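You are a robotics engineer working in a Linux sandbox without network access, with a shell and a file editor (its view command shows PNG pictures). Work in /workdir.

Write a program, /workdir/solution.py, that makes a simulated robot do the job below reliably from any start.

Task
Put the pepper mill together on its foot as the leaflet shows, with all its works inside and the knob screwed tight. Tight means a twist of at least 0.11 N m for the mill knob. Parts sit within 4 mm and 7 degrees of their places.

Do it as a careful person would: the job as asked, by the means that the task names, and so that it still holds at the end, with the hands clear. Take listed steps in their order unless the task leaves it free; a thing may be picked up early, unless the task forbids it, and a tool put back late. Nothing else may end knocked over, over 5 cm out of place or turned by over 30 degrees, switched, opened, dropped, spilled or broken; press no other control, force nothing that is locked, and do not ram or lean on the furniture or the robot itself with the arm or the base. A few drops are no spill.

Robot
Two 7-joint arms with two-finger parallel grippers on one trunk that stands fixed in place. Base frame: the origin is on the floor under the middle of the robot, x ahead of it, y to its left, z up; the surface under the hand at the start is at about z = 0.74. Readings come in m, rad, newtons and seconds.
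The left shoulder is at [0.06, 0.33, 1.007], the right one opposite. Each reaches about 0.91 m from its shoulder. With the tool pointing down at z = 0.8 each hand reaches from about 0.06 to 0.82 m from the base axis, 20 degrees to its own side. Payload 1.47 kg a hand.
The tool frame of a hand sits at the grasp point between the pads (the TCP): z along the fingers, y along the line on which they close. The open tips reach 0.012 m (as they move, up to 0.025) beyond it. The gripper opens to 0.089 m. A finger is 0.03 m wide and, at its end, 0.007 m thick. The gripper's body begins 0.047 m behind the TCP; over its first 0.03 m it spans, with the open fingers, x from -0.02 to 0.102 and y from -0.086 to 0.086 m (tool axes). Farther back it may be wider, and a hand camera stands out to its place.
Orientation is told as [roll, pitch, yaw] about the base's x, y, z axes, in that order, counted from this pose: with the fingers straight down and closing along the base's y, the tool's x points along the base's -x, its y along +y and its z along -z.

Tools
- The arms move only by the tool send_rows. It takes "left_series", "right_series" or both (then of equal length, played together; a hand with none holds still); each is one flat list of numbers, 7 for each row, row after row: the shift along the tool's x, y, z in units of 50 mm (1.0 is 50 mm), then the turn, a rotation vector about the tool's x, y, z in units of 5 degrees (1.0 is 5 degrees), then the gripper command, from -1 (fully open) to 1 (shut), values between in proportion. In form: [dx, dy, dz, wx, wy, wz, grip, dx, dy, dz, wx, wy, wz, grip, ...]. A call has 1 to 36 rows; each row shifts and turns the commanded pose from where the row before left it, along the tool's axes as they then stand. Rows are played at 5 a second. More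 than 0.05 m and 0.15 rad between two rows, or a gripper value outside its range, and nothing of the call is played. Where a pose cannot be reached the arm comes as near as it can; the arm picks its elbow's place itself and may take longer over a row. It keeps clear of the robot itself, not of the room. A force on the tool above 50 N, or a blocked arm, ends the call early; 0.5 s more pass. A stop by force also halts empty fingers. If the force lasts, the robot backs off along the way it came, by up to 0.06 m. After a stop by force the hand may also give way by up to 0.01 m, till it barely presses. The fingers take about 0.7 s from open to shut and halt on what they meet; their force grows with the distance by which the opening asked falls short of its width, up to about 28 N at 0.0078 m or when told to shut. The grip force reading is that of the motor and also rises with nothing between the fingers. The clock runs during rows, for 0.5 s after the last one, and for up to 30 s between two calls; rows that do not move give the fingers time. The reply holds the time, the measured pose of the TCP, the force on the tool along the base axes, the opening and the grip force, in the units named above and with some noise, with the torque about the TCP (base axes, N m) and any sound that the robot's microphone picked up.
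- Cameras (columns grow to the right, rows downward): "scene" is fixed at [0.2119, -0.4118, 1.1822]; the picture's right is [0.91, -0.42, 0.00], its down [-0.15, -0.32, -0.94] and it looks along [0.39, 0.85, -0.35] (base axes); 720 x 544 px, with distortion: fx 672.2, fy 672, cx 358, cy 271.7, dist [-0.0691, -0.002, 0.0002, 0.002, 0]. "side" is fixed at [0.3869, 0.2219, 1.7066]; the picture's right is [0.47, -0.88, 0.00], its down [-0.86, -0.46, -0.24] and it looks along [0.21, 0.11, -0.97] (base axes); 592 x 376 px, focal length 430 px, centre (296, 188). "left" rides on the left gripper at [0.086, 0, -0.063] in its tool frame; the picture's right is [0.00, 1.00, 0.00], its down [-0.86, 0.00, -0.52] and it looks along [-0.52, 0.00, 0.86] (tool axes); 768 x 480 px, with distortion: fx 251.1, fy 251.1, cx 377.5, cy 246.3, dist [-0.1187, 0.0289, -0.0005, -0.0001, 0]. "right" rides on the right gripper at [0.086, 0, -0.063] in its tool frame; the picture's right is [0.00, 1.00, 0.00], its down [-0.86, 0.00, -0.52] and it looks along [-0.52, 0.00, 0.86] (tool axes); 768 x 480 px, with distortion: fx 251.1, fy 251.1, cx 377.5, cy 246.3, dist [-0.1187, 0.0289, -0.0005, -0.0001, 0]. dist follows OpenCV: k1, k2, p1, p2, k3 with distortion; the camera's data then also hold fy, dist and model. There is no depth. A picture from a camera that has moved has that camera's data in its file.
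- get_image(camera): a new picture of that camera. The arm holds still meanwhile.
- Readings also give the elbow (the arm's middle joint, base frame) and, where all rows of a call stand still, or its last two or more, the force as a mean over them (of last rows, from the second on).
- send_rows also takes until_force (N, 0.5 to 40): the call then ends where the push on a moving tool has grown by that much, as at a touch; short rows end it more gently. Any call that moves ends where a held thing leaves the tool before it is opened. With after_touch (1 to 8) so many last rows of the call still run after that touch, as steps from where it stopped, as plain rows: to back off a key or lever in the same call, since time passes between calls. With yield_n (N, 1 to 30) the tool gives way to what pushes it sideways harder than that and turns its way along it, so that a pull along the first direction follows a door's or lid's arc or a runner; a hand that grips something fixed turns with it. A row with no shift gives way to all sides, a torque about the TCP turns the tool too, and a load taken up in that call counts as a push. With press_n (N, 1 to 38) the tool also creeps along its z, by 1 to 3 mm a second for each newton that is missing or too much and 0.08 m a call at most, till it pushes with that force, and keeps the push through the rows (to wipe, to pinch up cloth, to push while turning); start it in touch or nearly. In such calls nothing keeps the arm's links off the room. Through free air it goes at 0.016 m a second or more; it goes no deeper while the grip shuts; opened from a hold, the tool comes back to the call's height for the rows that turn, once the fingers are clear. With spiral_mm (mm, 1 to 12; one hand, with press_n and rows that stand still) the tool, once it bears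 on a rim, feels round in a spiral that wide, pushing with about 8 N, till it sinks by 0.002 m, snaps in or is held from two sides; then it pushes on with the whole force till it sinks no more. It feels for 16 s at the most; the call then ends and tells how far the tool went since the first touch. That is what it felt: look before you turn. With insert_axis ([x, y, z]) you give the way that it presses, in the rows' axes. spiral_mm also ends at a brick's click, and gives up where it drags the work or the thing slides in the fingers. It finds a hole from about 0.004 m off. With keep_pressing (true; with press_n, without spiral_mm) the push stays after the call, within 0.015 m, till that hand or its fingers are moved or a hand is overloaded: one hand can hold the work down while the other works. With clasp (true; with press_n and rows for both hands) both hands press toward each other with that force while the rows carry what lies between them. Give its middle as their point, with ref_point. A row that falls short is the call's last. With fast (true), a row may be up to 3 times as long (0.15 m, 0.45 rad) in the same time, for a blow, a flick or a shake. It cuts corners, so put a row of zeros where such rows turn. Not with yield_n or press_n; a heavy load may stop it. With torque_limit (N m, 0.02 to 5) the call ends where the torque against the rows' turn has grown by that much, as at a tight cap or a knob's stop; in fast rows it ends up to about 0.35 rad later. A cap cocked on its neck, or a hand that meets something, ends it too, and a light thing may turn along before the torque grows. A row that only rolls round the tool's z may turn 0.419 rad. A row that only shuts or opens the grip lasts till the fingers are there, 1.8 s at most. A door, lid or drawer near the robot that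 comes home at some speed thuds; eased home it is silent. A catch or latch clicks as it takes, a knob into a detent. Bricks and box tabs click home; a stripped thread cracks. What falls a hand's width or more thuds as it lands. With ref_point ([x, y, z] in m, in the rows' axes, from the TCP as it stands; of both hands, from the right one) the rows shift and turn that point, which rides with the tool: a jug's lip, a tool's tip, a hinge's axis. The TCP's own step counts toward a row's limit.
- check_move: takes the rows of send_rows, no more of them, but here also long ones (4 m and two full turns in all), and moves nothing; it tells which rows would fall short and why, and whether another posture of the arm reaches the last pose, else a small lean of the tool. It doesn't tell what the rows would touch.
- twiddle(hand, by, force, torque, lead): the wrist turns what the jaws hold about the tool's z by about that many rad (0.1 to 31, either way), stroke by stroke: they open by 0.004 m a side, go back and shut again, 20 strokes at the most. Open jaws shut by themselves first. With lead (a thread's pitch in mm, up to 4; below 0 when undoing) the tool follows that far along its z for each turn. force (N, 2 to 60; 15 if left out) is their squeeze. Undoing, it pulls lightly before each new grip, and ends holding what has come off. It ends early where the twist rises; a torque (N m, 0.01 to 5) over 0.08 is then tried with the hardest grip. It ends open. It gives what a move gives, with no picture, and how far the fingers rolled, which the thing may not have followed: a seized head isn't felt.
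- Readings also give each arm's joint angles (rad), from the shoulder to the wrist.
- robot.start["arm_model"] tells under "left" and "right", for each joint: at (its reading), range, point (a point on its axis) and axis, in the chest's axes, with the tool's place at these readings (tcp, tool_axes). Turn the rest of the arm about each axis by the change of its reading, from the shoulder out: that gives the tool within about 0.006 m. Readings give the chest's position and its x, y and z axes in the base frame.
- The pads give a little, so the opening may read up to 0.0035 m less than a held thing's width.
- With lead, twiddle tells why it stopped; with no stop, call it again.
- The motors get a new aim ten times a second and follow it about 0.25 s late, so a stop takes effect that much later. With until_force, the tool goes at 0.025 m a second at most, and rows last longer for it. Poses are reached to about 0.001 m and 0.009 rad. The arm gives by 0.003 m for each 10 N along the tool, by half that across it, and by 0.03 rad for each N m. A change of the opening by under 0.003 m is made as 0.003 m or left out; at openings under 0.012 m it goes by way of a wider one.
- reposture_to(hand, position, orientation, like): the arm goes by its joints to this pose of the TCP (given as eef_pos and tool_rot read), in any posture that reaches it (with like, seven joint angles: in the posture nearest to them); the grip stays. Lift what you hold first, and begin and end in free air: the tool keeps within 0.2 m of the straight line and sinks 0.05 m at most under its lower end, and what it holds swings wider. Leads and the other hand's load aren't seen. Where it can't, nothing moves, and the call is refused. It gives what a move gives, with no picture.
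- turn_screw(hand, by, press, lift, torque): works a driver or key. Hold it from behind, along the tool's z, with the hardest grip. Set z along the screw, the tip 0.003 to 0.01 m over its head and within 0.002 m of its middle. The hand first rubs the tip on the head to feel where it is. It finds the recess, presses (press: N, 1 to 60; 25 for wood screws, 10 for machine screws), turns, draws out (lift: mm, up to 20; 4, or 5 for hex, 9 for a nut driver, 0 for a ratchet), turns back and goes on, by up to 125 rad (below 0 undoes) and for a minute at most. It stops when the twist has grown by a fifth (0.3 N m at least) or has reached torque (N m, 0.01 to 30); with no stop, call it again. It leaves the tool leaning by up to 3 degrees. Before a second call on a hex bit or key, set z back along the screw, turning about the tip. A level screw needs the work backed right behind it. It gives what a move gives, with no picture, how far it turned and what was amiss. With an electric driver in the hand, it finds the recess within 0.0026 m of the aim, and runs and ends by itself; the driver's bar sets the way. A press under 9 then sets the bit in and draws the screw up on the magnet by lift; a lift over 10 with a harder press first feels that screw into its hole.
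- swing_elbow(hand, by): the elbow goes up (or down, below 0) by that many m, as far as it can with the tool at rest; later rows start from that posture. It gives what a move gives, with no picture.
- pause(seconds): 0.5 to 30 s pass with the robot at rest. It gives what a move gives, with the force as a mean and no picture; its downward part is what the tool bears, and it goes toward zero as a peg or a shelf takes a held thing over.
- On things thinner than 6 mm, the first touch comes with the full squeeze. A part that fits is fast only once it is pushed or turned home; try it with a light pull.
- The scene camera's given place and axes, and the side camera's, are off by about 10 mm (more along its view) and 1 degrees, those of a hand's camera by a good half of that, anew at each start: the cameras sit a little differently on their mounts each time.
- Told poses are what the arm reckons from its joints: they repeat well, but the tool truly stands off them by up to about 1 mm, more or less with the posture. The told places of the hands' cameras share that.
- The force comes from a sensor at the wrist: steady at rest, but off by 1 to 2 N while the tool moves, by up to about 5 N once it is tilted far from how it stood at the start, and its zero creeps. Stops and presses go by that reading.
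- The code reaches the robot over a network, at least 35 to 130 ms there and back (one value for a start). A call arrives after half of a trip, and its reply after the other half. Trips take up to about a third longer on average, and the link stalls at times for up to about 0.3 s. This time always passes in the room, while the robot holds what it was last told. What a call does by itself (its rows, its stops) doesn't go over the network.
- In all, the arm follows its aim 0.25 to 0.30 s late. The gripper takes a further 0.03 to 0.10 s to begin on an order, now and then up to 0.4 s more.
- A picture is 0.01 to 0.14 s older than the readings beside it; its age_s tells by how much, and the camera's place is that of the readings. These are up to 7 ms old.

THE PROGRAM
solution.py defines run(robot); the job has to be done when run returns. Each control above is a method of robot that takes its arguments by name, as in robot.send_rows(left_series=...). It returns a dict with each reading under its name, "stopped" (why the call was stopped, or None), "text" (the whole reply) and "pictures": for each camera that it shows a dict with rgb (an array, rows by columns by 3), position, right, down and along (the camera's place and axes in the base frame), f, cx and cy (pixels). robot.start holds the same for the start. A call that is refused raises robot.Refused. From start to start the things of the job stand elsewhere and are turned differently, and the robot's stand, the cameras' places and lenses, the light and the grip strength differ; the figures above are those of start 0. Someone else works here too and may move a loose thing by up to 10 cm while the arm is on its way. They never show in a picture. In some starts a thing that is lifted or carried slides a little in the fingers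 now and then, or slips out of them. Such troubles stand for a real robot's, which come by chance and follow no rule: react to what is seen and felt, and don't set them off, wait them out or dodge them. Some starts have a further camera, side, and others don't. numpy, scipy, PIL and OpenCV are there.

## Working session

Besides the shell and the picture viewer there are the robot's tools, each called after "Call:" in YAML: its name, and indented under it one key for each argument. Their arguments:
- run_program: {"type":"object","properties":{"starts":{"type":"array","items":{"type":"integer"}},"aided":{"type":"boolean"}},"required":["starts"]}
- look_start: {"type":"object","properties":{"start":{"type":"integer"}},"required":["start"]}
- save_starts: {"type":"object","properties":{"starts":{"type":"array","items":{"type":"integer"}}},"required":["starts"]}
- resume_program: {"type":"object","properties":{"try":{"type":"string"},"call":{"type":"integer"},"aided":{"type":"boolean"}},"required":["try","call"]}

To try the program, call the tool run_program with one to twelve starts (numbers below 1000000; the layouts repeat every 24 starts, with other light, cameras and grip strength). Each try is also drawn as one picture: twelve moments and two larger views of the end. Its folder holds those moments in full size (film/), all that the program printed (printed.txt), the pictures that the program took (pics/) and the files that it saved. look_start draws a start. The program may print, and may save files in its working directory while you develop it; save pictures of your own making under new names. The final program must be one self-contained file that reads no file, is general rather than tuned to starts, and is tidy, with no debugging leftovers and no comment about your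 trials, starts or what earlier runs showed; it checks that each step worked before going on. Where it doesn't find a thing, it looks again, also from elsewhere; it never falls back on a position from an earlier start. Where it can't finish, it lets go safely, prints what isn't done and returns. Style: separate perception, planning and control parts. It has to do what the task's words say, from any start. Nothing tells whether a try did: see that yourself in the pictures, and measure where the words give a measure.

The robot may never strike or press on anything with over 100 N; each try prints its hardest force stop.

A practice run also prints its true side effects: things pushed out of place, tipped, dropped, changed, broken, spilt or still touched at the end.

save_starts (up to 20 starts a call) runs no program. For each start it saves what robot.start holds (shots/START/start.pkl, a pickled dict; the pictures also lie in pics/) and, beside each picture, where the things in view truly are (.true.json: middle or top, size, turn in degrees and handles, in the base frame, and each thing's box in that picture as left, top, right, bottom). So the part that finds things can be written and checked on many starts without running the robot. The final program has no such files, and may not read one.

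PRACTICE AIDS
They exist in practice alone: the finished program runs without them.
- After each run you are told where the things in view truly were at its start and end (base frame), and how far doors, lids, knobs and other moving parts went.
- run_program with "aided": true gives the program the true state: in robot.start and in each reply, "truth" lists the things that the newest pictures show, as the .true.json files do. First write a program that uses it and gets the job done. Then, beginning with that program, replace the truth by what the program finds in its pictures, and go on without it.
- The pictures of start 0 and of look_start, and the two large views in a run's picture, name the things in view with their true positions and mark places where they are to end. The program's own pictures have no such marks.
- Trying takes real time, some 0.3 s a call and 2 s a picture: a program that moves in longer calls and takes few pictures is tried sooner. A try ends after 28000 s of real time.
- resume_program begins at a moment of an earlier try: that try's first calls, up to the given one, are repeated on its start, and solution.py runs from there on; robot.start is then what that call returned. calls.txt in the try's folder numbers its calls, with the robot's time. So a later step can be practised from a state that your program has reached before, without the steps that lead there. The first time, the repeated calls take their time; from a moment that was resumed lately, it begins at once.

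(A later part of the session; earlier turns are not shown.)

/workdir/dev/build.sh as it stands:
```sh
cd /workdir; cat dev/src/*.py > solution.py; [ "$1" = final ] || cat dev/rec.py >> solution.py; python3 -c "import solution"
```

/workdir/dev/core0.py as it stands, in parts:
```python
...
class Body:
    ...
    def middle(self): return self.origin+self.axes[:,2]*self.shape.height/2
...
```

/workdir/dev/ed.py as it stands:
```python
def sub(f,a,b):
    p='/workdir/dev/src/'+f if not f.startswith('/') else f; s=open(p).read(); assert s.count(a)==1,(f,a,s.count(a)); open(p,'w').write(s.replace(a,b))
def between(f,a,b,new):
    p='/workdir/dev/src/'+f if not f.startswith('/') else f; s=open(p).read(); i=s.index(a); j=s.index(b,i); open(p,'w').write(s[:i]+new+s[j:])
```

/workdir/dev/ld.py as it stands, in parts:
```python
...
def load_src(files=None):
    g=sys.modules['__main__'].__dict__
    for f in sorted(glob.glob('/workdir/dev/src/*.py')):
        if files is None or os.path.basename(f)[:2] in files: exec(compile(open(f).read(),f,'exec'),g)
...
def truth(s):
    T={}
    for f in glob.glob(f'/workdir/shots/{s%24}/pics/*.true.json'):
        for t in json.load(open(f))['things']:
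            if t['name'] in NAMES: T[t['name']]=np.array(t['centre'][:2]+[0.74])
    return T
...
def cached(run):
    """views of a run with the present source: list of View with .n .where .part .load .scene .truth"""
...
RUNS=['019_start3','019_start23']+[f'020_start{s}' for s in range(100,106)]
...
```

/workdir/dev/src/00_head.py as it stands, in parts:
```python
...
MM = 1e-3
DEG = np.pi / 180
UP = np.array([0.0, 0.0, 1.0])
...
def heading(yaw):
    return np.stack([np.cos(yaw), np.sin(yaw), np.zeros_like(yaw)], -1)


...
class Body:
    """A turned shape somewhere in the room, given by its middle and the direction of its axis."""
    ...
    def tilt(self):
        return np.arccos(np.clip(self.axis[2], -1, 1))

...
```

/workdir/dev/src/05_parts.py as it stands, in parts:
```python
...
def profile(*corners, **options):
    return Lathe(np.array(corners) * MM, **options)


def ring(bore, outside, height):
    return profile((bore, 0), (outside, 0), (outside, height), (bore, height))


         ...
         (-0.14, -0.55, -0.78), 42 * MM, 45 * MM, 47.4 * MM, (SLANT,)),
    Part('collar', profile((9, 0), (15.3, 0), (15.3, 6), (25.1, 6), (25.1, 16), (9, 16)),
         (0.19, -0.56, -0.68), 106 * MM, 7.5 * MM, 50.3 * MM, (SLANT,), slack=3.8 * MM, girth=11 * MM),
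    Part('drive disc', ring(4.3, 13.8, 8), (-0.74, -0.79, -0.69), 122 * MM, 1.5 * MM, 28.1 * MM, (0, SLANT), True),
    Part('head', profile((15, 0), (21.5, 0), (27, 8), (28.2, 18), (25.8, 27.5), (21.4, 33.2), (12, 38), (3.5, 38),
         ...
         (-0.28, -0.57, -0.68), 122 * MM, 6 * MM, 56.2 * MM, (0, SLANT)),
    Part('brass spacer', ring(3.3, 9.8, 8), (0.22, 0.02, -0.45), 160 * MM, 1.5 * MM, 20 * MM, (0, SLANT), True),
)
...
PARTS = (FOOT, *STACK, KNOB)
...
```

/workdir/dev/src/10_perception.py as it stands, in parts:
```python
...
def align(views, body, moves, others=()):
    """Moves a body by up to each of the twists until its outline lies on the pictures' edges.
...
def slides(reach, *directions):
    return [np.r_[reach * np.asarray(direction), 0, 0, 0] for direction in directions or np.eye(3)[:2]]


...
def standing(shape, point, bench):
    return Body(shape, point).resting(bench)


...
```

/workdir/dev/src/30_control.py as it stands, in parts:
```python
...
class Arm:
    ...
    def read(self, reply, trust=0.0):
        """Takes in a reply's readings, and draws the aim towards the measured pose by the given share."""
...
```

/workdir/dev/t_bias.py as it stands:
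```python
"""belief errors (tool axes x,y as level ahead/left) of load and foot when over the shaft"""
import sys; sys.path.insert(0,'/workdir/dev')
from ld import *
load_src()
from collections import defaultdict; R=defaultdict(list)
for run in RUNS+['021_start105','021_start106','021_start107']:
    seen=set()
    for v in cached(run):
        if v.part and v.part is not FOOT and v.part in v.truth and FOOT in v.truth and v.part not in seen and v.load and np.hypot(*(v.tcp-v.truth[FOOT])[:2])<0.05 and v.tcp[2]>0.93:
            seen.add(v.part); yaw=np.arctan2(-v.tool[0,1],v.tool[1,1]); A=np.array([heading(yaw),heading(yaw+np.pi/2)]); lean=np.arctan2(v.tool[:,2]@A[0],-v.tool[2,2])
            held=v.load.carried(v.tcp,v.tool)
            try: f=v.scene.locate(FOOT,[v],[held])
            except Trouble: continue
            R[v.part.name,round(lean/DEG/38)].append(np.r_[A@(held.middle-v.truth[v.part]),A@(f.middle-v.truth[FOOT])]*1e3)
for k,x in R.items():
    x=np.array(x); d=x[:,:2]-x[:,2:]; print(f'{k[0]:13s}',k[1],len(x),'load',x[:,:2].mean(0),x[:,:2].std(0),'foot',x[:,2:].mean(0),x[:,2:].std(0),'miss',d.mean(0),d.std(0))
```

View /workdir/dev/m1.png

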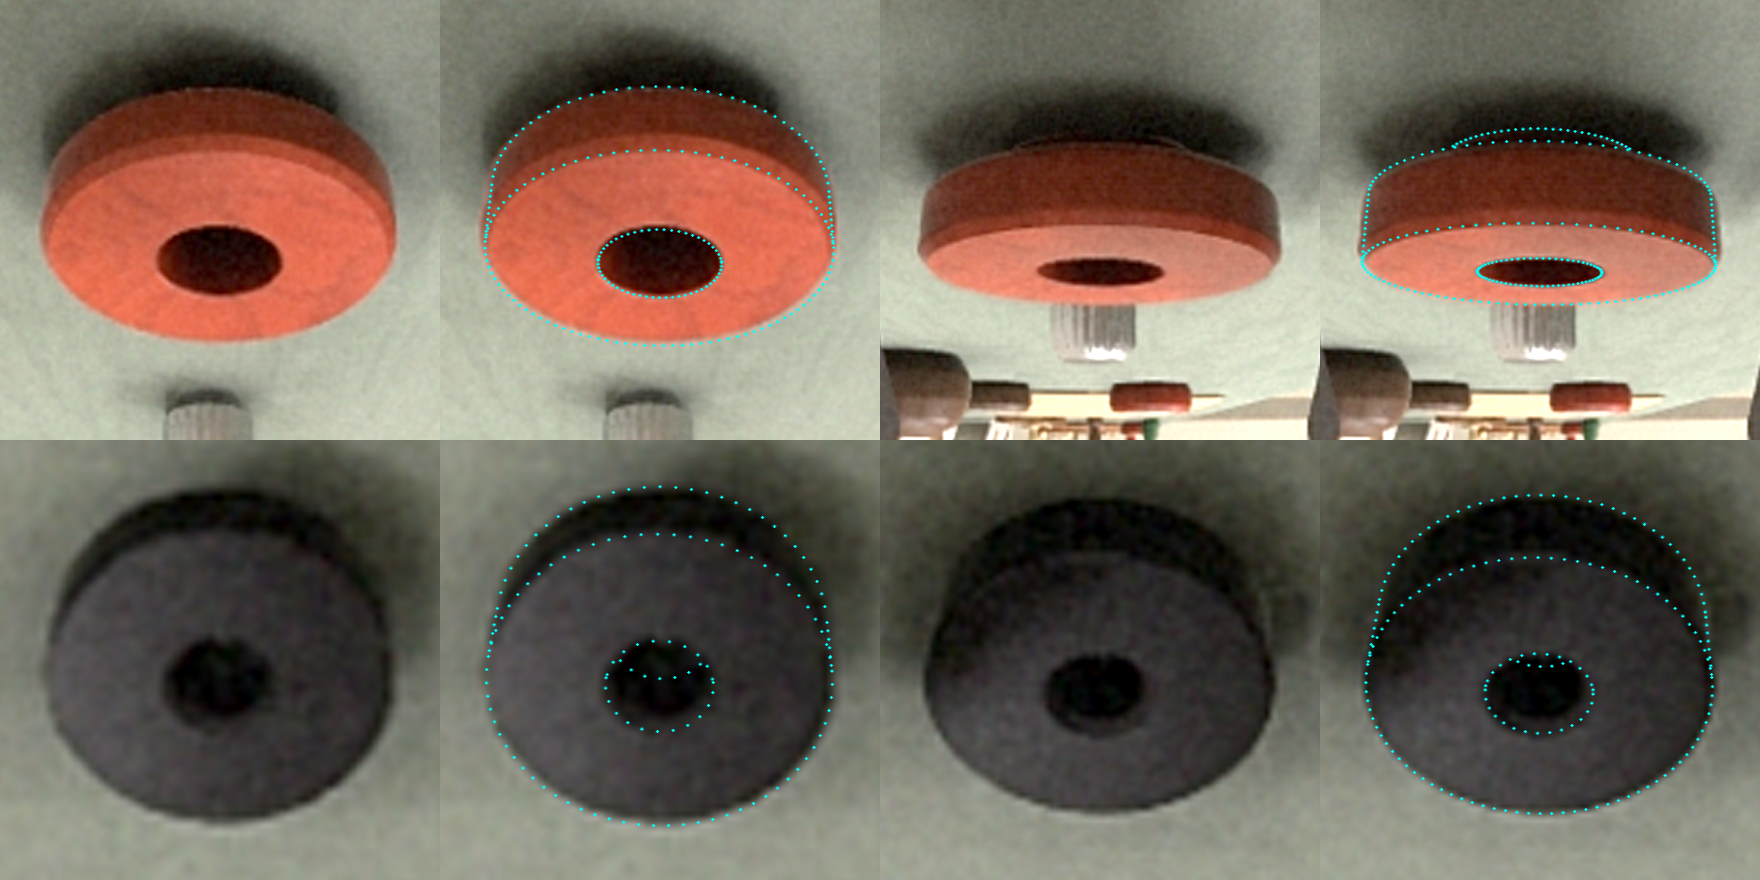

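```bash
cd /workdir && ls /tmp/views_* | tr '\n' ' '; cat > dev/t_shape.py <<'E'
import sys; sys.path.insert(0,'/workdir/dev')
from ld import *
load_src()
PD={p.name:p for p in PARTS}
def groups():
    G={}
    for run in RUNS+['021_start105','021_start106','021_start107']:
        V=cached(run)
        for a,b in zip(V,V[1:]):
            if a.where==b.where=='take' and not b.part and 0.02<a.tcp[2]-b.tcp[2]<0.2 and np.hypot(*(a.tcp-b.tcp)[:2])<0.01:
                near=[p for p,t in b.truth.items() if np.hypot(*(t-b.tcp)[:2])<0.04 and not b.tilt[p]]
                if near: G.setdefault(near[0].name,[]).append(([a,b],b.truth[near[0]]))
    return G
def bias(shape,items):
    out=[]
    for vs,t in items:
        v=vs[1]; yaw=np.arctan2(-v.tool[0,1],v.tool[1,1]); A=np.array([heading(yaw),heading(yaw+np.pi/2),UP]); lean=np.arctan2(v.tool[:,2]@A[0],-v.tool[2,2])
        b=standing(shape,t,0.74); b=Body(shape,b.middle+(t[2]-b.middle[2])*UP)
        b,s=align(vs,b,slides(4*MM)+slides(2*MM,UP)); out.append(np.r_[A@(b.middle-t)*1e3,s,lean/DEG])
    return np.array(out)
if __name__=='__main__':
    G=groups()
    for k,items in G.items():
        o=bias(PD[k].shape,items)
        for l in (0,38):
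            x=o[abs(o[:,4]-l)<5]
            if len(x): print(f'{k:13s}',l,len(x),x.mean(0)[:4],x.std(0)[:3])
E
python3 dev/t_shape.py; python3 dev/t_bias.py
```

```text
/tmp/views_019_start23.pkl /tmp/views_019_start3.pkl /tmp/views_020_start100.pkl /tmp/views_020_start101.pkl /tmp/views_020_start102.pkl /tmp/views_020_start103.pkl /tmp/views_020_start104.pkl /tmp/views_020_start105.pkl /tmp/views_021_start105.pkl /tmp/views_021_start106.pkl /tmp/views_021_start107.pkl /tmp/views_022_start108.pkl /tmp/views_022_start109.pkl /tmp/views_023_start110.pkl /tmp/views_023_start111.pkl /tmp/views_024_start112.pkl /tmp/views_024_start113.pkl /tmp/views_025_start114.pkl /tmp/views_025_start116.pkl /tmp/views_028_start6.pkl foot          38 10 [-0.48  0.54 -0.14  0.68] [0.64 0.49 0.34]
ring burr     38 14 [-0.28  0.37 -0.19  0.62] [0.76 0.64 0.8 ]
spring        38 11 [ 0.27  0.22 -0.75  0.52] [0.95 0.82 0.46]
shaft guide   0 1 [0.95 0.11 0.39 0.83] [0. 0. 0.]
shaft guide   38 11 [-0.39  0.36  0.53  0.72] [0.76 0.77 0.75]
maple band    0 1 [ 1.23  0.5  -0.87  0.58] [0. 0. 0.]
maple band    38 12 [-0.16  0.47 -0.05  0.48] [1.58 1.04 0.57]
barrel        38 11 [ 0.43  0.01 -0.1   0.63] [0.55 0.6  0.59]
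collar        38 11 [ 1.05 -0.1  -0.16  0.53] [0.88 0.45 0.78]
drive disc    0 10 [ 0.98  0.12 -0.57  0.72] [0.76 0.56 0.35]
drive disc    38 1 [0.69 0.18 0.16 0.62] [0. 0. 0.]
head          0 11 [0.09 0.52 0.18 0.71] [0.83 0.8  0.63]
head          38 1 [ 0.61 -0.14  0.26  0.68] [0. 0. 0.]
brass spacer  0 4 [ 0.57  0.51 -0.4   0.71] [1.06 0.23 0.41]
brass spacer  38 6 [ 0.09 -0.21  0.25  0.61] [0.7  0.46 0.67]
knob          0 8 [ 0.6   0.7  -0.24  0.54] [0.66 0.8  0.34]
knob          38 7 [ 0.34  0.11 -0.52  0.55] [0.51 0.49 0.87]
ring burr     1 11 load [-0.09  0.5 ] [0.93 0.31] foot [-0.07  0.65] [0.9  0.49] miss [-0.02 -0.15] [0.91 0.35]
spring        1 11 load [0.04 0.42] [2.08 0.7 ] foot [-0.48  0.33] [0.86 0.48] miss [0.52 0.09] [2.03 0.73]
shaft guide   1 11 load [-0.39  0.25] [1.01 0.49] foot [-0.34  0.44] [0.83 0.49] miss [-0.04 -0.19] [0.75 0.47]
maple band    1 11 load [ 0.6  -0.02] [1.12 0.62] foot [0.28 0.39] [0.72 0.62] miss [ 0.32 -0.41] [1.37 0.92]
barrel        1 11 load [0.63 0.42] [0.48 0.35] foot [0.08 0.72] [0.89 0.48] miss [ 0.55 -0.3 ] [0.96 0.41]
collar        1 11 load [ 2.44 -0.63] [1.23 1.31] foot [ 0.44 -0.01] [1.2  0.77] miss [ 2.01 -0.62] [1.63 1.52]
drive disc    0 10 load [1.39 0.35] [0.71 0.63] foot [0.07 0.25] [1.14 0.68] miss [1.32 0.1 ] [1.09 0.43]
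head          0 10 load [-0.07  0.35] [0.81 0.73] foot [0.27 0.61] [1.15 0.72] miss [-0.35 -0.26] [1.24 0.71]
brass spacer  1 6 load [0.86 0.29] [1.04 0.96] foot [0.5  0.78] [1.08 0.4 ] miss [ 0.36 -0.49] [1.35 0.89]
knob          0 10 load [-0.26 -0.36] [2.61 0.85] foot [ 1.06 -0.08] [0.84 0.67] miss [-1.31 -0.28] [2.5  0.91]
head          1 1 load [ 0.27 -0.2 ] [0. 0.] foot [2.15 1.52] [0. 0.] miss [-1.88 -1.71] [0. 0.]
brass spacer  0 4 load [0.82 0.48] [0.8  0.57] foot [0.41 0.06] [1.14 1.15] miss [0.42 0.41] [0.48 0.63]
drive disc    1 1 load [ 0.56 -0.33] [0. 0.] foot [-0.37 -0.59] [0. 0.] miss [0.93 0.26] [0. 0.]
```

```bash
cd /workdir && cat > dev/t_shape2.py <<'E'
exec(open('/workdir/dev/t_shape.py').read().split("if __name__")[0])
G=groups()
def show(k,tag,shape):
    o=bias(shape,G[k]); 
    for l in (0,38):
        x=o[abs(o[:,4]-l)<5]
        if len(x)>2: print(f'{k:13s}',tag,l,len(x),x.mean(0)[:4],x.std(0)[:3],flush=True)
for R,r,c,sp,bore,cr in ((25.4,24.2,1.5,15.3,9,60),(25.4,24.2,1.5,15.3,9,30),(25.4,24.0,2,15.3,9,30),(25.4,24.4,1.5,14.5,8.6,30),(25.5,24.5,2,15.3,8.7,25),(25.5,24.5,2,15.3,8.7,60),(25.3,24.5,1,15.3,8.7,30)):
    show('collar',(R,r,c,sp,bore,cr),profile((bore,0),(sp,0),(sp,6),(R,6),(R,16-c),(r,16),(bore,16),crease=cr*DEG))
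for b,R,H in ((4.3,13.8,8),(3.6,13.8,8),(4.3,13.65,8),(3.6,13.65,8),(4.3,13.65,7.6),(4.1,13.55,8)):
    show('drive disc',(b,R,H),ring(b,R,H))
for b,R,H in ((3.3,9.8,8),(3.3,9.7,8),(3.5,9.7,8)):
    show('brass spacer',(b,R,H),ring(b,R,H))
E
python3 dev/t_shape2.py
```

```text
collar        (25.4, 24.2, 1.5, 15.3, 9, 60) 38 11 [ 1.11 -0.11 -0.24  0.6 ] [0.86 0.44 0.79]
collar        (25.4, 24.2, 1.5, 15.3, 9, 30) 38 11 [ 0.15 -0.1  -0.09  0.61] [0.89 0.46 0.77]
collar        (25.4, 24.0, 2, 15.3, 9, 30) 38 11 [ 0.35 -0.1  -0.05  0.6 ] [0.88 0.46 0.77]
collar        (25.4, 24.4, 1.5, 14.5, 8.6, 30) 38 11 [ 0.23 -0.11 -0.11  0.62] [0.86 0.44 0.77]
collar        (25.5, 24.5, 2, 15.3, 8.7, 25) 38 11 [ 0.84 -0.12 -0.15  0.58] [0.88 0.45 0.77]
collar        (25.5, 24.5, 2, 15.3, 8.7, 60) 38 11 [ 1.11 -0.11 -0.24  0.59] [0.89 0.44 0.78]
collar        (25.3, 24.5, 1, 15.3, 8.7, 30) 38 11 [ 0.46 -0.11 -0.21  0.54] [0.78 0.42 0.78]
drive disc    (4.3, 13.8, 8) 0 10 [ 0.98  0.12 -0.57  0.72] [0.76 0.56 0.35]
drive disc    (3.6, 13.8, 8) 0 10 [ 0.93  0.09 -0.6   0.72] [0.66 0.57 0.32]
drive disc    (4.3, 13.65, 8) 0 10 [ 0.7   0.13 -0.22  0.74] [0.79 0.56 0.35]
drive disc    (3.6, 13.65, 8) 0 10 [ 0.64  0.1  -0.25  0.74] [0.7  0.57 0.32]
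drive disc    (4.3, 13.65, 7.6) 0 10 [ 0.61  0.13 -0.01  0.76] [0.78 0.56 0.35]
drive disc    (4.1, 13.55, 8) 0 10 [0.49 0.12 0.03 0.75] [0.78 0.56 0.33]
brass spacer  (3.3, 9.8, 8) 0 4 [ 0.57  0.51 -0.4   0.71] [1.06 0.23 0.41]
brass spacer  (3.3, 9.8, 8) 38 6 [ 0.09 -0.21  0.25  0.61] [0.7  0.46 0.67]
brass spacer  (3.3, 9.7, 8) 0 4 [ 0.42  0.52 -0.2   0.72] [1.09 0.23 0.38]
brass spacer  (3.3, 9.7, 8) 38 6 [-0.09 -0.21  0.33  0.63] [0.72 0.45 0.67]
brass spacer  (3.5, 9.7, 8) 0 4 [ 0.44  0.52 -0.17  0.73] [1.1  0.22 0.37]
brass spacer  (3.5, 9.7, 8) 38 6 [ 0.01 -0.21  0.35  0.64] [0.73 0.45 0.7 ]
```

```bash
cd /workdir && python3 - <<'E'
import sys; sys.path.insert(0,'dev')
from ed import *
f='05_parts.py'
sub(f,"profile((9, 0), (15.3, 0), (15.3, 6), (25.1, 6), (25.1, 16), (9, 16)),","profile((8.7, 0), (14.7, 0), (14.7, 6), (25.4, 6), (25.4, 14.5), (24.3, 16), (8.7, 16),\n                           crease=30 * DEG),")
sub(f,"ring(4.3, 13.8, 8)","ring(4, 13.55, 8)")
sub(f,"ring(3.3, 9.8, 8)","ring(3.4, 9.7, 8)")
E
python3 dev/t_bias.py | grep "collar\|disc\|spacer"; sh dev/build.sh; cp solution.py /tmp/sol_029.py
```

```text
collar        1 11 load [ 2.44 -0.63] [1.23 1.31] foot [ 0.44 -0.01] [1.2  0.77] miss [ 2.01 -0.62] [1.63 1.52]
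drive disc    0 10 load [1.39 0.35] [0.71 0.63] foot [0.21 0.26] [1.19 0.72] miss [1.18 0.09] [1.12 0.45]
brass spacer  1 6 load [0.86 0.29] [1.04 0.96] foot [0.51 0.86] [1.04 0.42] miss [ 0.35 -0.57] [1.24 0.91]
brass spacer  0 4 load [0.82 0.48] [0.8  0.57] foot [0.36 0.06] [1.17 1.13] miss [0.46 0.42] [0.49 0.61]
drive disc    1 1 load [ 0.56 -0.33] [0. 0.] foot [-0.47 -0.72] [0. 0.] miss [1.02 0.39] [0. 0.]
```

Call:
run_program:
  starts: [122,123,124,125,126,127,128,129,130,131,132,133]

```text
start 122: the program ran to its end; ended at 808 s after 303 calls; force stops 0; side effects: none; picture: runs/029_start122/film.png
truly, at the start (base frame, m): mill foot middle [0.684, 0.377, 0.827], turned 161.0 degrees; ring burr middle [0.683, -0.015, 0.749], turned 180.0 degrees; mill spring middle [0.715, 0.058, 0.748], turned 54.0 degrees; shaft guide middle [0.661, 0.098, 0.744], turned -62.0 degrees; maple band middle [0.602, 0.506, 0.746], turned 151.0 degrees; mill barrel middle [0.56, 0.1, 0.775], turned -172.0 degrees; mill collar middle [0.757, 0.465, 0.748], turned -113.0 degrees; drive disc middle [0.579, 0.2, 0.744], turned 148.0 degrees; mill head middle [0.76, 0.193, 0.759], turned 14.0 degrees; brass spacer middle [0.754, 0.26, 0.744], turned -92.0 degrees; mill knob middle [0.781, 0.341, 0.75], turned 45.0 degrees; cork collar middle [0.58, -0.118, 0.744], turned -90.0 degrees; clamp knob middle [0.555, -0.21, 0.749], turned -90.0 degrees; tea light holder middle [0.61, 0.667, 0.749], turned -90.0 degrees; clamp knob middle [0.555, -0.276, 0.749], turned -90.0 degrees
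truly, at the end (base frame, m): mill foot middle [0.528, 0.25, 0.827], turned 178.0 degrees; ring burr middle [0.529, 0.249, 0.769], turned -143.0 degrees; mill spring middle [0.529, 0.249, 0.782], turned 93.0 degrees; shaft guide middle [0.529, 0.25, 0.794], turned -122.0 degrees; maple band middle [0.529, 0.25, 0.776], turned 68.0 degrees; mill barrel middle [0.53, 0.251, 0.817], turned -149.0 degrees; mill collar middle [0.53, 0.251, 0.854], turned 144.0 degrees; drive disc middle [0.529, 0.249, 0.866], turned 150.0 degrees; mill head middle [0.529, 0.249, 0.881], turned 63.0 degrees; brass spacer middle [0.529, 0.25, 0.904], turned -48.0 degrees; mill knob middle [0.528, 0.25, 0.918], turned 95.0 degrees; pepper mill leaflet middle [0.883, 0.292, 0.887], turned -90.0 degrees; small tenoned bowl middle [0.595, -0.731, 0.77], turned -90.0 degrees
truly, parts that move: gift box inner wall turns from 90 (shut) to 0 (open) degrees: 0 at the start, 0 to 0 on the way, 0 at the end; gift box wall top turns from 90 (shut) to 0 (open) degrees: -0 at the start, -0 to -0 on the way, -0 at the end; gift box front wall turns from 90 (shut) to 0 (open) degrees: -0 at the start, -0 to -0 on the way, -0 at the end

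start 123: the program ran to its end; ended at 807 s after 306 calls; force stops 0; side effects: none; picture: runs/029_start123/film.png
truly, at the start (base frame, m): mill foot middle [0.619, 0.532, 0.827], turned 48.0 degrees; ring burr middle [0.761, 0.402, 0.749], turned -41.0 degrees; mill spring middle [0.717, 0.183, 0.748], turned 108.0 degrees; shaft guide middle [0.741, 0.01, 0.744], turned -142.0 degrees; maple band middle [0.543, 0.322, 0.746], turned -81.0 degrees; mill barrel middle [0.699, 0.101, 0.775], turned 153.0 degrees; mill collar middle [0.646, 0.405, 0.748], turned 142.0 degrees; drive disc middle [0.547, 0.048, 0.744], turned 76.0 degrees; mill head middle [0.639, 0.195, 0.759], turned -118.0 degrees; brass spacer middle [0.675, -0.021, 0.744], turned -13.0 degrees; mill knob middle [0.717, 0.317, 0.75], turned 95.0 degrees; cork collar middle [0.58, -0.118, 0.744], turned -90.0 degrees; clamp knob middle [0.555, -0.21, 0.749], turned -90.0 degrees; clamp knob middle [0.555, -0.276, 0.749], turned -90.0 degrees; rim pad middle [0.73, -0.128, 0.744], turned -90.0 degrees
truly, at the end (base frame, m): mill foot middle [0.541, 0.216, 0.827], turned 52.0 degrees; ring burr middle [0.541, 0.215, 0.769], turned -63.0 degrees; mill spring middle [0.542, 0.216, 0.782], turned 24.0 degrees; shaft guide middle [0.542, 0.216, 0.794], turned -63.0 degrees; maple band middle [0.541, 0.215, 0.776], turned -65.0 degrees; mill barrel middle [0.542, 0.215, 0.817], turned 88.0 degrees; mill collar middle [0.542, 0.216, 0.854], turned 111.0 degrees; drive disc middle [0.542, 0.216, 0.866], turned 51.0 degrees; mill head middle [0.542, 0.216, 0.881], turned -129.0 degrees; brass spacer middle [0.542, 0.216, 0.904], turned -57.0 degrees; mill knob middle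 [0.541, 0.216, 0.918], turned 138.0 degrees; pepper mill leaflet middle [0.883, 0.224, 0.887], turned -91.0 degrees; small tenoned bowl middle [0.595, -0.731, 0.77], turned -90.0 degrees; cork collar middle [0.58, -0.118, 0.744], turned -90.0 degrees
truly, parts that move: gift box inner wall turns from 90 (shut) to 0 (open) degrees: 0 at the start, 0 to 0 on the way, 0 at the end; gift box wall top turns from 90 (shut) to 0 (open) degrees: -0 at the start, -0 to -0 on the way, -0 at the end; gift box front wall turns from 90 (shut) to 0 (open) degrees: -0 at the start, -0 to -0 on the way, -0 at the end

start 124: the program ran to its end; ended at 872 s after 330 calls; force stops 0; side effects: none; picture: runs/029_start124/film.png
truly, at the start (base frame, m): mill foot middle [0.618, 0.497, 0.827], turned -178.0 degrees; ring burr middle [0.74, 0.188, 0.749], turned 148.0 degrees; mill spring middle [0.737, 0.138, 0.748], turned 58.0 degrees; shaft guide middle [0.692, 0.469, 0.744], turned -172.0 degrees; maple band middle [0.532, 0.278, 0.746], turned -72.0 degrees; mill barrel middle [0.582, -0.014, 0.775], turned -71.0 degrees; mill collar middle [0.627, 0.225, 0.748], turned 69.0 degrees; drive disc middle [0.627, 0.128, 0.744], turned 7.0 degrees; mill head middle [0.522, 0.574, 0.759], turned -23.0 degrees; brass spacer middle [0.732, 0.073, 0.744], turned -107.0 degrees; mill knob middle [0.722, 0.348, 0.75], turned -171.0 degrees; cork collar middle [0.58, -0.118, 0.744], turned -90.0 degrees; clamp knob middle [0.555, -0.21, 0.749], turned -90.0 degrees; clamp knob middle [0.555, -0.276, 0.749], turned -90.0 degrees; rim pad middle [0.73, -0.128, 0.744], turned -90.0 degrees; tea light holder middle [0.61, 0.667, 0.749], turned -90.0 degrees
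truly, at the end (base frame, m): mill foot middle [0.526, 0.206, 0.827], turned 156.0 degrees; ring burr middle [0.526, 0.206, 0.769], turned 147.0 degrees; mill spring middle [0.526, 0.205, 0.782], turned 93.0 degrees; shaft guide middle [0.526, 0.206, 0.794], turned 137.0 degrees; maple band middle [0.526, 0.205, 0.776], turned -67.0 degrees; mill barrel middle [0.526, 0.206, 0.817], turned -48.0 degrees; mill collar middle [0.526, 0.206, 0.854], turned 39.0 degrees; drive disc middle [0.526, 0.206, 0.866], turned -18.0 degrees; mill head middle [0.527, 0.205, 0.881], turned -51.0 degrees; brass spacer middle [0.526, 0.206, 0.904], turned -170.0 degrees; mill knob middle [0.526, 0.206, 0.918], turned -152.0 degrees; pepper mill leaflet middle [0.882, 0.292, 0.887], turned -90.0 degrees; small tenoned bowl middle [0.595, -0.731, 0.77], turned -90.0 degrees; cork collar middle [0.58, -0.118, 0.744], turned -90.0 degrees
truly, parts that move: gift box inner wall turns from 90 (shut) to 0 (open) degrees: 0 at the start, 0 to 0 on the way, 0 at the end; gift box wall top turns from 90 (shut) to 0 (open) degrees: -0 at the start, -0 to -0 on the way, -0 at the end; gift box left front ear turns from 90 (shut) to 0 (open) degrees: -0 at the start, -0 to -0 on the way, -0 at the end
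Setback: what the left hand held has slipped out of it.

start 125: the program ran to its end; ended at 820 s after 305 calls; force stops 0; side effects: none; picture: runs/029_start125/film.png
truly, at the start (base frame, m): mill foot middle [0.582, 0.415, 0.827], turned -51.0 degrees; ring burr middle [0.59, 0.242, 0.749], turned -8.0 degrees; mill spring middle [0.625, 0.015, 0.748], turned -149.0 degrees; shaft guide middle [0.684, 0.269, 0.744], turned 131.0 degrees; maple band middle [0.703, 0.526, 0.746], turned 139.0 degrees; mill barrel middle [0.635, 0.124, 0.775], turned 21.0 degrees; mill collar middle [0.712, 0.418, 0.748], turned 109.0 degrees; drive disc middle [0.526, 0.162, 0.744], turned 148.0 degrees; mill head middle [0.569, 0.507, 0.759], turned -173.0 degrees; brass spacer middle [0.611, 0.328, 0.744], turned -176.0 degrees; mill knob middle [0.797, 0.501, 0.75], turned 159.0 degrees; cork collar middle [0.58, -0.068, 0.744], turned -90.0 degrees; clamp knob middle [0.555, -0.16, 0.749], turned -90.0 degrees
truly, at the end (base frame, m): mill foot middle [0.53, 0.274, 0.827], turned -118.0 degrees; ring burr middle [0.53, 0.274, 0.769], turned -39.0 degrees; mill spring middle [0.53, 0.274, 0.782], turned -118.0 degrees; shaft guide middle [0.53, 0.275, 0.794], turned 59.0 degrees; maple band middle [0.53, 0.273, 0.776], turned 36.0 degrees; mill barrel middle [0.531, 0.275, 0.817], turned 7.0 degrees; mill collar middle [0.531, 0.275, 0.854], turned 37.0 degrees; drive disc middle [0.529, 0.274, 0.866], turned 143.0 degrees; mill head middle [0.53, 0.274, 0.881], turned 113.0 degrees; brass spacer middle [0.53, 0.274, 0.904], turned -171.0 degrees; mill knob middle [0.53, 0.274, 0.918], turned 100.0 degrees; pepper mill leaflet middle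 [0.863, 0.242, 0.887], turned -84.0 degrees; small tenoned bowl middle [0.595, -0.681, 0.77], turned -90.0 degrees; cork collar middle [0.58, -0.068, 0.744], turned -90.0 degrees
truly, parts that move: gift box inner wall turns from 90 (shut) to 0 (open) degrees: 0 at the start, 0 to 0 on the way, 0 at the end; gift box wall top turns from 90 (shut) to 0 (open) degrees: -0 at the start, -0 to -0 on the way, -0 at the end; gift box left front ear turns from 90 (shut) to 0 (open) degrees: -0 at the start, -0 to -0 on the way, -0 at the end

start 126: the program ran to its end; ended at 916 s after 332 calls; force stops 0; side effects: none; picture: runs/029_start126/film.png
truly, at the start (base frame, m): mill foot middle [0.616, 0.294, 0.827], turned -177.0 degrees; ring burr middle [0.56, 0.211, 0.749], turned -128.0 degrees; mill spring middle [0.687, 0.064, 0.748], turned 73.0 degrees; shaft guide middle [0.722, 0.306, 0.744], turned -143.0 degrees; maple band middle [0.668, 0.435, 0.746], turned 95.0 degrees; mill barrel middle [0.535, 0.096, 0.775], turned -70.0 degrees; mill collar middle [0.512, 0.384, 0.748], turned -56.0 degrees; drive disc middle [0.71, 0.133, 0.744], turned -78.0 degrees; mill head middle [0.711, 0.52, 0.759], turned 3.0 degrees; brass spacer middle [0.717, 0.216, 0.744], turned 4.0 degrees; mill knob middle [0.686, 0.371, 0.75], turned 162.0 degrees; cork collar middle [0.58, -0.118, 0.744], turned -90.0 degrees; tea light holder middle [0.61, 0.667, 0.749], turned -90.0 degrees; clamp knob middle [0.555, -0.21, 0.749], turned -90.0 degrees
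truly, at the end (base frame, m): mill foot middle [0.533, 0.27, 0.827], turned 161.0 degrees; ring burr middle [0.533, 0.269, 0.769], turned -121.0 degrees; mill spring middle [0.533, 0.269, 0.782], turned 145.0 degrees; shaft guide middle [0.533, 0.269, 0.794], turned -112.0 degrees; maple band middle [0.533, 0.269, 0.776], turned 116.0 degrees; mill barrel middle [0.534, 0.269, 0.817], turned -89.0 degrees; mill collar middle [0.534, 0.269, 0.854], turned -48.0 degrees; drive disc middle [0.533, 0.269, 0.866], turned -72.0 degrees; mill head middle [0.533, 0.269, 0.881], turned -50.0 degrees; brass spacer middle [0.533, 0.269, 0.904], turned -41.0 degrees; mill knob middle [0.533, 0.27, 0.918], turned -116.0 degrees; pepper mill leaflet middle [0.883, 0.254, 0.887], turned -90.0 degrees; small tenoned bowl middle [0.595, -0.731, 0.77], turned -90.0 degrees
truly, parts that move: gift box inner wall turns from 90 (shut) to 0 (open) degrees: 0 at the start, 0 to 0 on the way, 0 at the end; gift box wall top turns from 90 (shut) to 0 (open) degrees: -0 at the start, -0 to -0 on the way, -0 at the end; gift box front wall turns from 90 (shut) to 0 (open) degrees: -0 at the start, -0 to -0 on the way, -0 at the end
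Setback: what the left hand held has slipped out of it.

start 127: the program ran to its end; ended at 831 s after 320 calls; force stops 0; side effects: none; picture: runs/029_start127/film.png
truly, at the start (base frame, m): mill foot middle [0.619, 0.124, 0.827], turned 137.0 degrees; ring burr middle [0.633, 0.209, 0.749], turned -82.0 degrees; mill spring middle [0.7, 0.036, 0.748], turned -117.0 degrees; shaft guide middle [0.64, 0.312, 0.744], turned 98.0 degrees; maple band middle [0.54, 0.351, 0.746], turned 124.0 degrees; mill barrel middle [0.578, -0.008, 0.775], turned 55.0 degrees; mill collar middle [0.721, 0.285, 0.748], turned -169.0 degrees; drive disc middle [0.759, 0.401, 0.744], turned 60.0 degrees; mill head middle [0.683, 0.462, 0.759], turned 155.0 degrees; brass spacer middle [0.615, 0.359, 0.744], turned -86.0 degrees; mill knob middle [0.542, 0.111, 0.75], turned 77.0 degrees; cork collar middle [0.58, -0.118, 0.744], turned -90.0 degrees; clamp knob middle [0.555, -0.21, 0.749], turned -90.0 degrees; clamp knob middle [0.555, -0.276, 0.749], turned -90.0 degrees; rim pad middle [0.73, -0.128, 0.744], turned -90.0 degrees; clamp ring middle [0.715, -0.323, 0.746], turned -90.0 degrees
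truly, at the end (base frame, m): mill foot middle [0.625, 0.124, 0.827], turned 121.0 degrees; ring burr middle [0.626, 0.125, 0.769], turned -68.0 degrees; mill spring middle [0.626, 0.125, 0.782], turned -154.0 degrees; shaft guide middle [0.626, 0.125, 0.794], turned 75.0 degrees; maple band middle [0.626, 0.125, 0.776], turned 136.0 degrees; mill barrel middle [0.626, 0.125, 0.817], turned 92.0 degrees; mill collar middle [0.626, 0.125, 0.854], turned 128.0 degrees; drive disc middle [0.625, 0.125, 0.866], turned 17.0 degrees; mill head middle [0.625, 0.125, 0.881], turned 37.0 degrees; brass spacer middle [0.625, 0.125, 0.904], turned -155.0 degrees; mill knob middle [0.625, 0.124, 0.918], turned 141.0 degrees; pepper mill leaflet middle [0.876, 0.285, 0.887], turned -89.0 degrees; cork collar middle [0.58, -0.118, 0.744], turned -90.0 degrees; rim pad middle [0.73, -0.128, 0.744], turned -90.0 degrees; small tenoned bowl middle [0.595, -0.731, 0.77], turned -90.0 degrees; clamp knob middle [0.555, -0.21, 0.749], turned -90.0 degrees
truly, parts that move: gift box inner wall turns from 90 (shut) to 0 (open) degrees: 0 at the start, 0 to 0 on the way, 0 at the end; gift box wall top turns from 90 (shut) to 0 (open) degrees: -0 at the start, -0 to -0 on the way, -0 at the end
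Setback: what the left hand held has slipped out of it.

start 128: the program ran to its end; ended at 852 s after 339 calls; force stops 0; side effects: none; picture: runs/029_start128/film.png
truly, at the start (base frame, m): mill foot middle [0.691, 0.228, 0.827], turned 77.0 degrees; ring burr middle [0.657, 0.143, 0.749], turned -95.0 degrees; mill spring middle [0.558, 0.021, 0.748], turned 140.0 degrees; shaft guide middle [0.771, 0.299, 0.744], turned -34.0 degrees; maple band middle [0.642, 0.419, 0.746], turned 90.0 degrees; mill barrel middle [0.699, 0.346, 0.775], turned -87.0 degrees; mill collar middle [0.545, 0.571, 0.748], turned -36.0 degrees; drive disc middle [0.567, 0.376, 0.744], turned -132.0 degrees; mill head middle [0.724, 0.567, 0.759], turned -123.0 degrees; brass spacer middle [0.753, 0.44, 0.744], turned 91.0 degrees; mill knob middle [0.771, 0.208, 0.75], turned 145.0 degrees; cork collar middle [0.58, -0.118, 0.744], turned -90.0 degrees; clamp knob middle [0.555, -0.21, 0.749], turned -90.0 degrees; clamp knob middle [0.555, -0.276, 0.749], turned -90.0 degrees; rim pad middle [0.73, -0.128, 0.744], turned -90.0 degrees; tea light holder middle [0.61, 0.667, 0.749], turned -90.0 degrees
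truly, at the end (base frame, m): mill foot middle [0.534, 0.163, 0.827], turned 128.0 degrees; ring burr middle [0.534, 0.163, 0.769], turned -115.0 degrees; shaft guide middle [0.534, 0.163, 0.794], turned 13.0 degrees; maple band middle [0.534, 0.163, 0.776], turned 13.0 degrees; mill barrel middle [0.534, 0.164, 0.817], turned -126.0 degrees; mill collar middle [0.535, 0.164, 0.854], turned -111.0 degrees; drive disc middle [0.534, 0.163, 0.866], turned 165.0 degrees; mill head middle [0.534, 0.163, 0.881], turned 82.0 degrees; brass spacer middle [0.533, 0.163, 0.904], turned 13.0 degrees; mill knob middle [0.534, 0.163, 0.918], turned -140.0 degrees; pepper mill leaflet middle [0.875, 0.274, 0.887], turned -88.0 degrees; cork collar middle [0.58, -0.118, 0.744], turned -90.0 degrees; small tenoned bowl middle [0.595, -0.731, 0.77], turned -90.0 degrees; rim pad middle [0.73, -0.128, 0.744], turned -90.0 degrees
truly, parts that move: gift box inner wall turns from 90 (shut) to 0 (open) degrees: 0 at the start, 0 to 0 on the way, 0 at the end; gift box wall top turns from 90 (shut) to 0 (open) degrees: -0 at the start, -0 to -0 on the way, -0 at the end; gift box left front ear turns from 90 (shut) to 0 (open) degrees: -0 at the start, -0 to -0 on the way, -0 at the end; gift box right front ear turns from 90 (shut) to 0 (open) degrees: -0 at the start, -0 to -0 on the way, -0 at the end; gift box front wall turns from 90 (shut) to 0 (open) degrees: -0 at the start, -0 to -0 on the way, -0 at the end
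Setback: what is between the fingers is not as wide as the head.

start 129: the program ran to its end; ended at 769 s after 282 calls; force stops 0; side effects: none; picture: runs/029_start129/film.png
truly, at the start (base frame, m): mill foot middle [0.684, 0.124, 0.827], turned 162.0 degrees; ring burr middle [0.741, 0.285, 0.749], turned -121.0 degrees; mill spring middle [0.555, 0.1, 0.748], turned -174.0 degrees; shaft guide middle [0.746, 0.198, 0.744], turned -68.0 degrees; maple band middle [0.609, 0.589, 0.746], turned -180.0 degrees; mill barrel middle [0.658, 0.213, 0.775], turned -60.0 degrees; mill collar middle [0.75, 0.357, 0.748], turned 93.0 degrees; drive disc middle [0.694, 0.045, 0.744], turned -101.0 degrees; mill head middle [0.65, 0.426, 0.759], turned -100.0 degrees; brass spacer middle [0.832, 0.046, 0.744], turned 7.0 degrees; mill knob middle [0.533, 0.303, 0.75], turned 70.0 degrees; clamp knob middle [0.555, -0.276, 0.749], turned -90.0 degrees; clamp knob middle [0.555, -0.21, 0.749], turned -90.0 degrees; small tenoned bowl middle [0.595, -0.731, 0.77], turned -90.0 degrees; clamp ring middle [0.715, -0.323, 0.746], turned -90.0 degrees
truly, at the end (base frame, m): mill foot middle [0.532, 0.197, 0.827], turned 174.0 degrees; ring burr middle [0.532, 0.197, 0.769], turned 176.0 degrees; mill spring middle [0.533, 0.198, 0.782], turned 154.0 degrees; shaft guide middle [0.532, 0.196, 0.794], turned -44.0 degrees; maple band middle [0.532, 0.197, 0.776], turned -163.0 degrees; mill barrel middle [0.532, 0.196, 0.817], turned -26.0 degrees; mill collar middle [0.532, 0.195, 0.854], turned 123.0 degrees; drive disc middle [0.532, 0.197, 0.866], turned -134.0 degrees; mill head middle [0.531, 0.196, 0.881], turned -105.0 degrees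; brass spacer middle [0.532, 0.197, 0.904], turned 89.0 degrees; mill knob middle [0.532, 0.197, 0.918], turned -123.0 degrees; pepper mill leaflet middle [0.882, 0.292, 0.887], turned -90.0 degrees; small tenoned bowl middle [0.595, -0.731, 0.77], turned -90.0 degrees; cork collar middle [0.58, -0.118, 0.744], turned -90.0 degrees
truly, parts that move: gift box inner wall turns from 90 (shut) to 0 (open) degrees: 0 at the start, 0 to 0 on the way, 0 at the end; gift box wall top turns from 90 (shut) to 0 (open) degrees: -0 at the start, -0 to -0 on the way, -0 at the end; gift box left front ear turns from 90 (shut) to 0 (open) degrees: -0 at the start, -0 to -0 on the way, -0 at the end

start 130: the program ran to its end; ended at 808 s after 304 calls; force stops 0; side effects: none; picture: runs/029_start130/film.png
truly, at the start (base frame, m): mill foot middle [0.698, 0.112, 0.827], turned -112.0 degrees; ring burr middle [0.736, 0.396, 0.749], turned -109.0 degrees; mill spring middle [0.657, 0.323, 0.748], turned 42.0 degrees; shaft guide middle [0.72, 0.334, 0.744], turned -97.0 degrees; maple band middle [0.556, 0.547, 0.746], turned 158.0 degrees; mill barrel middle [0.528, 0.123, 0.775], turned 100.0 degrees; mill collar middle [0.681, 0.559, 0.748], turned -82.0 degrees; drive disc middle [0.687, 0.222, 0.744], turned 9.0 degrees; mill head middle [0.606, 0.438, 0.759], turned -144.0 degrees; brass spacer middle [0.618, -0.031, 0.744], turned -142.0 degrees; mill knob middle [0.737, 0.039, 0.75], turned 5.0 degrees; cork collar middle [0.58, -0.118, 0.744], turned -90.0 degrees; clamp knob middle [0.555, -0.21, 0.749], turned -90.0 degrees; rim pad middle [0.73, -0.128, 0.744], turned -90.0 degrees; tea light holder middle [0.61, 0.667, 0.749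], turned -90.0 degrees; clamp knob middle [0.555, -0.276, 0.749], turned -90.0 degrees
truly, at the end (base frame, m): mill foot middle [0.534, 0.214, 0.827], turned -132.0 degrees; ring burr middle [0.533, 0.215, 0.769], turned 5.0 degrees; mill spring middle [0.534, 0.215, 0.782], turned -7.0 degrees; shaft guide middle [0.533, 0.214, 0.794], turned 172.0 degrees; maple band middle [0.534, 0.215, 0.776], turned 114.0 degrees; mill barrel middle [0.534, 0.215, 0.817], turned -177.0 degrees; mill collar middle [0.534, 0.215, 0.854], turned 177.0 degrees; drive disc middle [0.533, 0.215, 0.866], turned -42.0 degrees; mill head middle [0.533, 0.215, 0.881], turned -155.0 degrees; brass spacer middle [0.533, 0.215, 0.904], turned -150.0 degrees; mill knob middle [0.534, 0.214, 0.918], turned 1.0 degrees; pepper mill leaflet middle [0.887, 0.286, 0.887], turned -91.0 degrees; small tenoned bowl middle [0.595, -0.731, 0.77], turned -90.0 degrees; cork collar middle [0.58, -0.118, 0.744], turned -90.0 degrees
truly, parts that move: gift box inner wall turns from 90 (shut) to 0 (open) degrees: 0 at the start, 0 to 0 on the way, 0 at the end; gift box wall top turns from 90 (shut) to 0 (open) degrees: -0 at the start, -0 to -0 on the way, -0 at the end; gift box left front ear turns from 90 (shut) to 0 (open) degrees: -0 at the start, -0 to -0 on the way, -0 at the end; gift box front wall turns from 90 (shut) to 0 (open) degrees: -0 at the start, -0 to -0 on the way, -0 at the end

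start 131: the program ran to its end; ended at 859 s after 325 calls; force stops 0; side effects: none; picture: runs/029_start131/film.png
truly, at the start (base frame, m): mill foot middle [0.524, 0.301, 0.827], turned -38.0 degrees; ring burr middle [0.513, 0.425, 0.749], turned -122.0 degrees; mill spring middle [0.597, 0.009, 0.748], turned -179.0 degrees; shaft guide middle [0.738, 0.299, 0.744], turned 168.0 degrees; maple band middle [0.58, 0.558, 0.746], turned 29.0 degrees; mill barrel middle [0.666, 0.308, 0.775], turned 0.0 degrees; mill collar middle [0.696, 0.1, 0.748], turned -73.0 degrees; drive disc middle [0.605, 0.201, 0.744], turned -110.0 degrees; mill head middle [0.648, 0.451, 0.759], turned 79.0 degrees; brass spacer middle [0.745, 0.248, 0.744], turned 70.0 degrees; mill knob middle [0.755, 0.474, 0.75], turned -171.0 degrees; cork collar middle [0.58, -0.118, 0.744], turned -90.0 degrees; clamp knob middle [0.555, -0.21, 0.749], turned -90.0 degrees
truly, at the end (base frame, m): mill foot middle [0.526, 0.287, 0.827], turned -19.0 degrees; ring burr middle [0.525, 0.287, 0.769], turned -163.0 degrees; mill spring middle [0.525, 0.287, 0.782], turned -126.0 degrees; shaft guide middle [0.525, 0.288, 0.794], turned 174.0 degrees; maple band middle [0.526, 0.287, 0.776], turned -24.0 degrees; mill barrel middle [0.526, 0.288, 0.817], turned -56.0 degrees; mill collar middle [0.526, 0.288, 0.854], turned -102.0 degrees; drive disc middle [0.525, 0.287, 0.866], turned -155.0 degrees; mill head middle [0.526, 0.287, 0.881], turned 79.0 degrees; brass spacer middle [0.526, 0.287, 0.904], turned -1.0 degrees; mill knob middle [0.526, 0.287, 0.918], turned -40.0 degrees; pepper mill leaflet middle [0.863, 0.207, 0.887], turned -91.0 degrees; small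 tenoned bowl middle [0.595, -0.731, 0.77], turned -90.0 degrees
truly, parts that move: gift box inner wall turns from 90 (shut) to 0 (open) degrees: 0 at the start, 0 to 0 on the way, 0 at the end; gift box wall top turns from 90 (shut) to 0 (open) degrees: -0 at the start, -0 to -0 on the way, -0 at the end; gift box left front ear turns from 90 (shut) to 0 (open) degrees: -0 at the start, -0 to -0 on the way, -0 at the end

start 132: the program ran to its end; ended at 792 s after 287 calls; force stops 0; side effects: none; picture: runs/029_start132/film.png
truly, at the start (base frame, m): mill foot middle [0.737, 0.138, 0.827], turned 23.0 degrees; ring burr middle [0.769, 0.269, 0.749], turned -133.0 degrees; mill spring middle [0.663, 0.222, 0.748], turned 154.0 degrees; shaft guide middle [0.714, -0.024, 0.744], turned 60.0 degrees; maple band middle [0.547, 0.226, 0.746], turned 180.0 degrees; mill barrel middle [0.537, 0.003, 0.775], turned -116.0 degrees; mill collar middle [0.749, 0.37, 0.748], turned -52.0 degrees; drive disc middle [0.631, 0.404, 0.744], turned 122.0 degrees; mill head middle [0.632, 0.497, 0.759], turned -75.0 degrees; brass spacer middle [0.665, 0.293, 0.744], turned -92.0 degrees; mill knob middle [0.548, 0.461, 0.75], turned -166.0 degrees; cork collar middle [0.58, -0.118, 0.744], turned -90.0 degrees; clamp knob middle [0.555, -0.21, 0.749], turned -90.0 degrees; rim pad middle [0.73, -0.128, 0.744], turned -90.0 degrees; clamp knob middle [0.555, -0.276, 0.749], turned -90.0 degrees
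truly, at the end (base frame, m): mill foot middle [0.527, 0.129, 0.827], turned 76.0 degrees; ring burr middle [0.527, 0.129, 0.769], turned -141.0 degrees; mill spring middle [0.527, 0.13, 0.782], turned 100.0 degrees; shaft guide middle [0.527, 0.13, 0.794], turned -35.0 degrees; maple band middle [0.527, 0.128, 0.776], turned -174.0 degrees; mill barrel middle [0.527, 0.129, 0.817], turned -88.0 degrees; mill collar middle [0.527, 0.129, 0.854], turned -32.0 degrees; drive disc middle [0.527, 0.129, 0.866], turned 118.0 degrees; mill head middle [0.527, 0.129, 0.881], turned -177.0 degrees; brass spacer middle [0.527, 0.129, 0.904], turned -110.0 degrees; mill knob middle [0.527, 0.129, 0.918], turned 133.0 degrees; cork collar middle [0.58, -0.118, 0.744], turned -90.0 degrees; small tenoned bowl middle [0.595, -0.731, 0.77], turned -90.0 degrees; pepper mill leaflet middle [0.878, 0.285, 0.887], turned -91.0 degrees; rim pad middle [0.73, -0.128, 0.744], turned -90.0 degrees; clamp knob middle [0.555, -0.21, 0.749], turned -90.0 degrees
truly, parts that move: gift box inner wall turns from 90 (shut) to 0 (open) degrees: 0 at the start, 0 to 0 on the way, 0 at the end; gift box wall top turns from 90 (shut) to 0 (open) degrees: -0 at the start, -0 to -0 on the way, -0 at the end; gift box front wall turns from 90 (shut) to 0 (open) degrees: -0 at the start, -0 to -0 on the way, -0 at the end; gift box left front ear turns from 90 (shut) to 0 (open) degrees: -0 at the start, -0 to -0 on the way, -0 at the end

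start 133: the program ran to its end; ended at 1029 s after 494 calls; force stops 0; side effects: none; picture: runs/029_start133/film.png
truly, at the start (base frame, m): mill foot middle [0.681, 0.501, 0.827], turned -30.0 degrees; ring burr middle [0.544, 0.036, 0.749], turned 146.0 degrees; mill spring middle [0.664, 0.291, 0.748], turned -23.0 degrees; shaft guide middle [0.573, 0.491, 0.744], turned 95.0 degrees; maple band middle [0.548, 0.565, 0.746], turned 52.0 degrees; mill barrel middle [0.677, 0.089, 0.775], turned -138.0 degrees; mill collar middle [0.563, 0.154, 0.748], turned -14.0 degrees; drive disc middle [0.58, 0.24, 0.744], turned -22.0 degrees; mill head middle [0.688, 0.22, 0.759], turned 16.0 degrees; brass spacer middle [0.812, -0.012, 0.744], turned -137.0 degrees; mill knob middle [0.677, 0.393, 0.75], turned -177.0 degrees; tea light holder middle [0.61, 0.667, 0.749], turned -90.0 degrees; cork collar middle [0.58, -0.118, 0.744], turned -90.0 degrees; pepper mill leaflet middle [0.82, 0.356, 0.887], turned -85.0 degrees
truly, at the end (base frame, m): mill foot middle [0.594, 0.079, 0.827], turned -56.0 degrees; ring burr middle [0.594, 0.078, 0.769], turned 127.0 degrees; mill spring middle [0.594, 0.078, 0.782], turned -69.0 degrees; shaft guide middle [0.594, 0.079, 0.794], turned 45.0 degrees; maple band middle [0.594, 0.078, 0.776], turned 97.0 degrees; mill barrel middle [0.594, 0.079, 0.817], turned -77.0 degrees; mill collar middle [0.595, 0.08, 0.854], turned -17.0 degrees; drive disc middle [0.594, 0.078, 0.866], turned -37.0 degrees; mill head middle [0.594, 0.079, 0.881], turned -24.0 degrees; brass spacer middle [0.594, 0.078, 0.904], turned -173.0 degrees; mill knob middle [0.594, 0.079, 0.923], turned -99.0 degrees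; small tenoned bowl middle [0.595, -0.731, 0.77], turned -90.0 degrees; tea light holder middle [0.61, 0.667, 0.749], turned -90.0 degrees; pepper mill leaflet middle [0.82, 0.356, 0.887], turned -85.0 degrees
truly, parts that move: gift box inner wall turns from 90 (shut) to 0 (open) degrees: 0 at the start, 0 to 0 on the way, 0 at the end; gift box wall top turns from 90 (shut) to 0 (open) degrees: -0 at the start, -0 to -0 on the way, -0 at the end; gift box left front ear turns from 90 (shut) to 0 (open) degrees: -0 at the start, -0 to -0 on the way, -0 at the end
Setback: what the left hand held has slipped out of it.
Setback: the right hand cannot reach the foot.
Setback: the right hand cannot reach the foot.
Setback: the right hand cannot reach the foot.
Setback: the right hand cannot reach the foot.
Setback: the right hand cannot reach the foot.
Setback: the right hand cannot reach the foot.
Setback: the right hand cannot reach the foot.
Not done: the knob is not tight.
```

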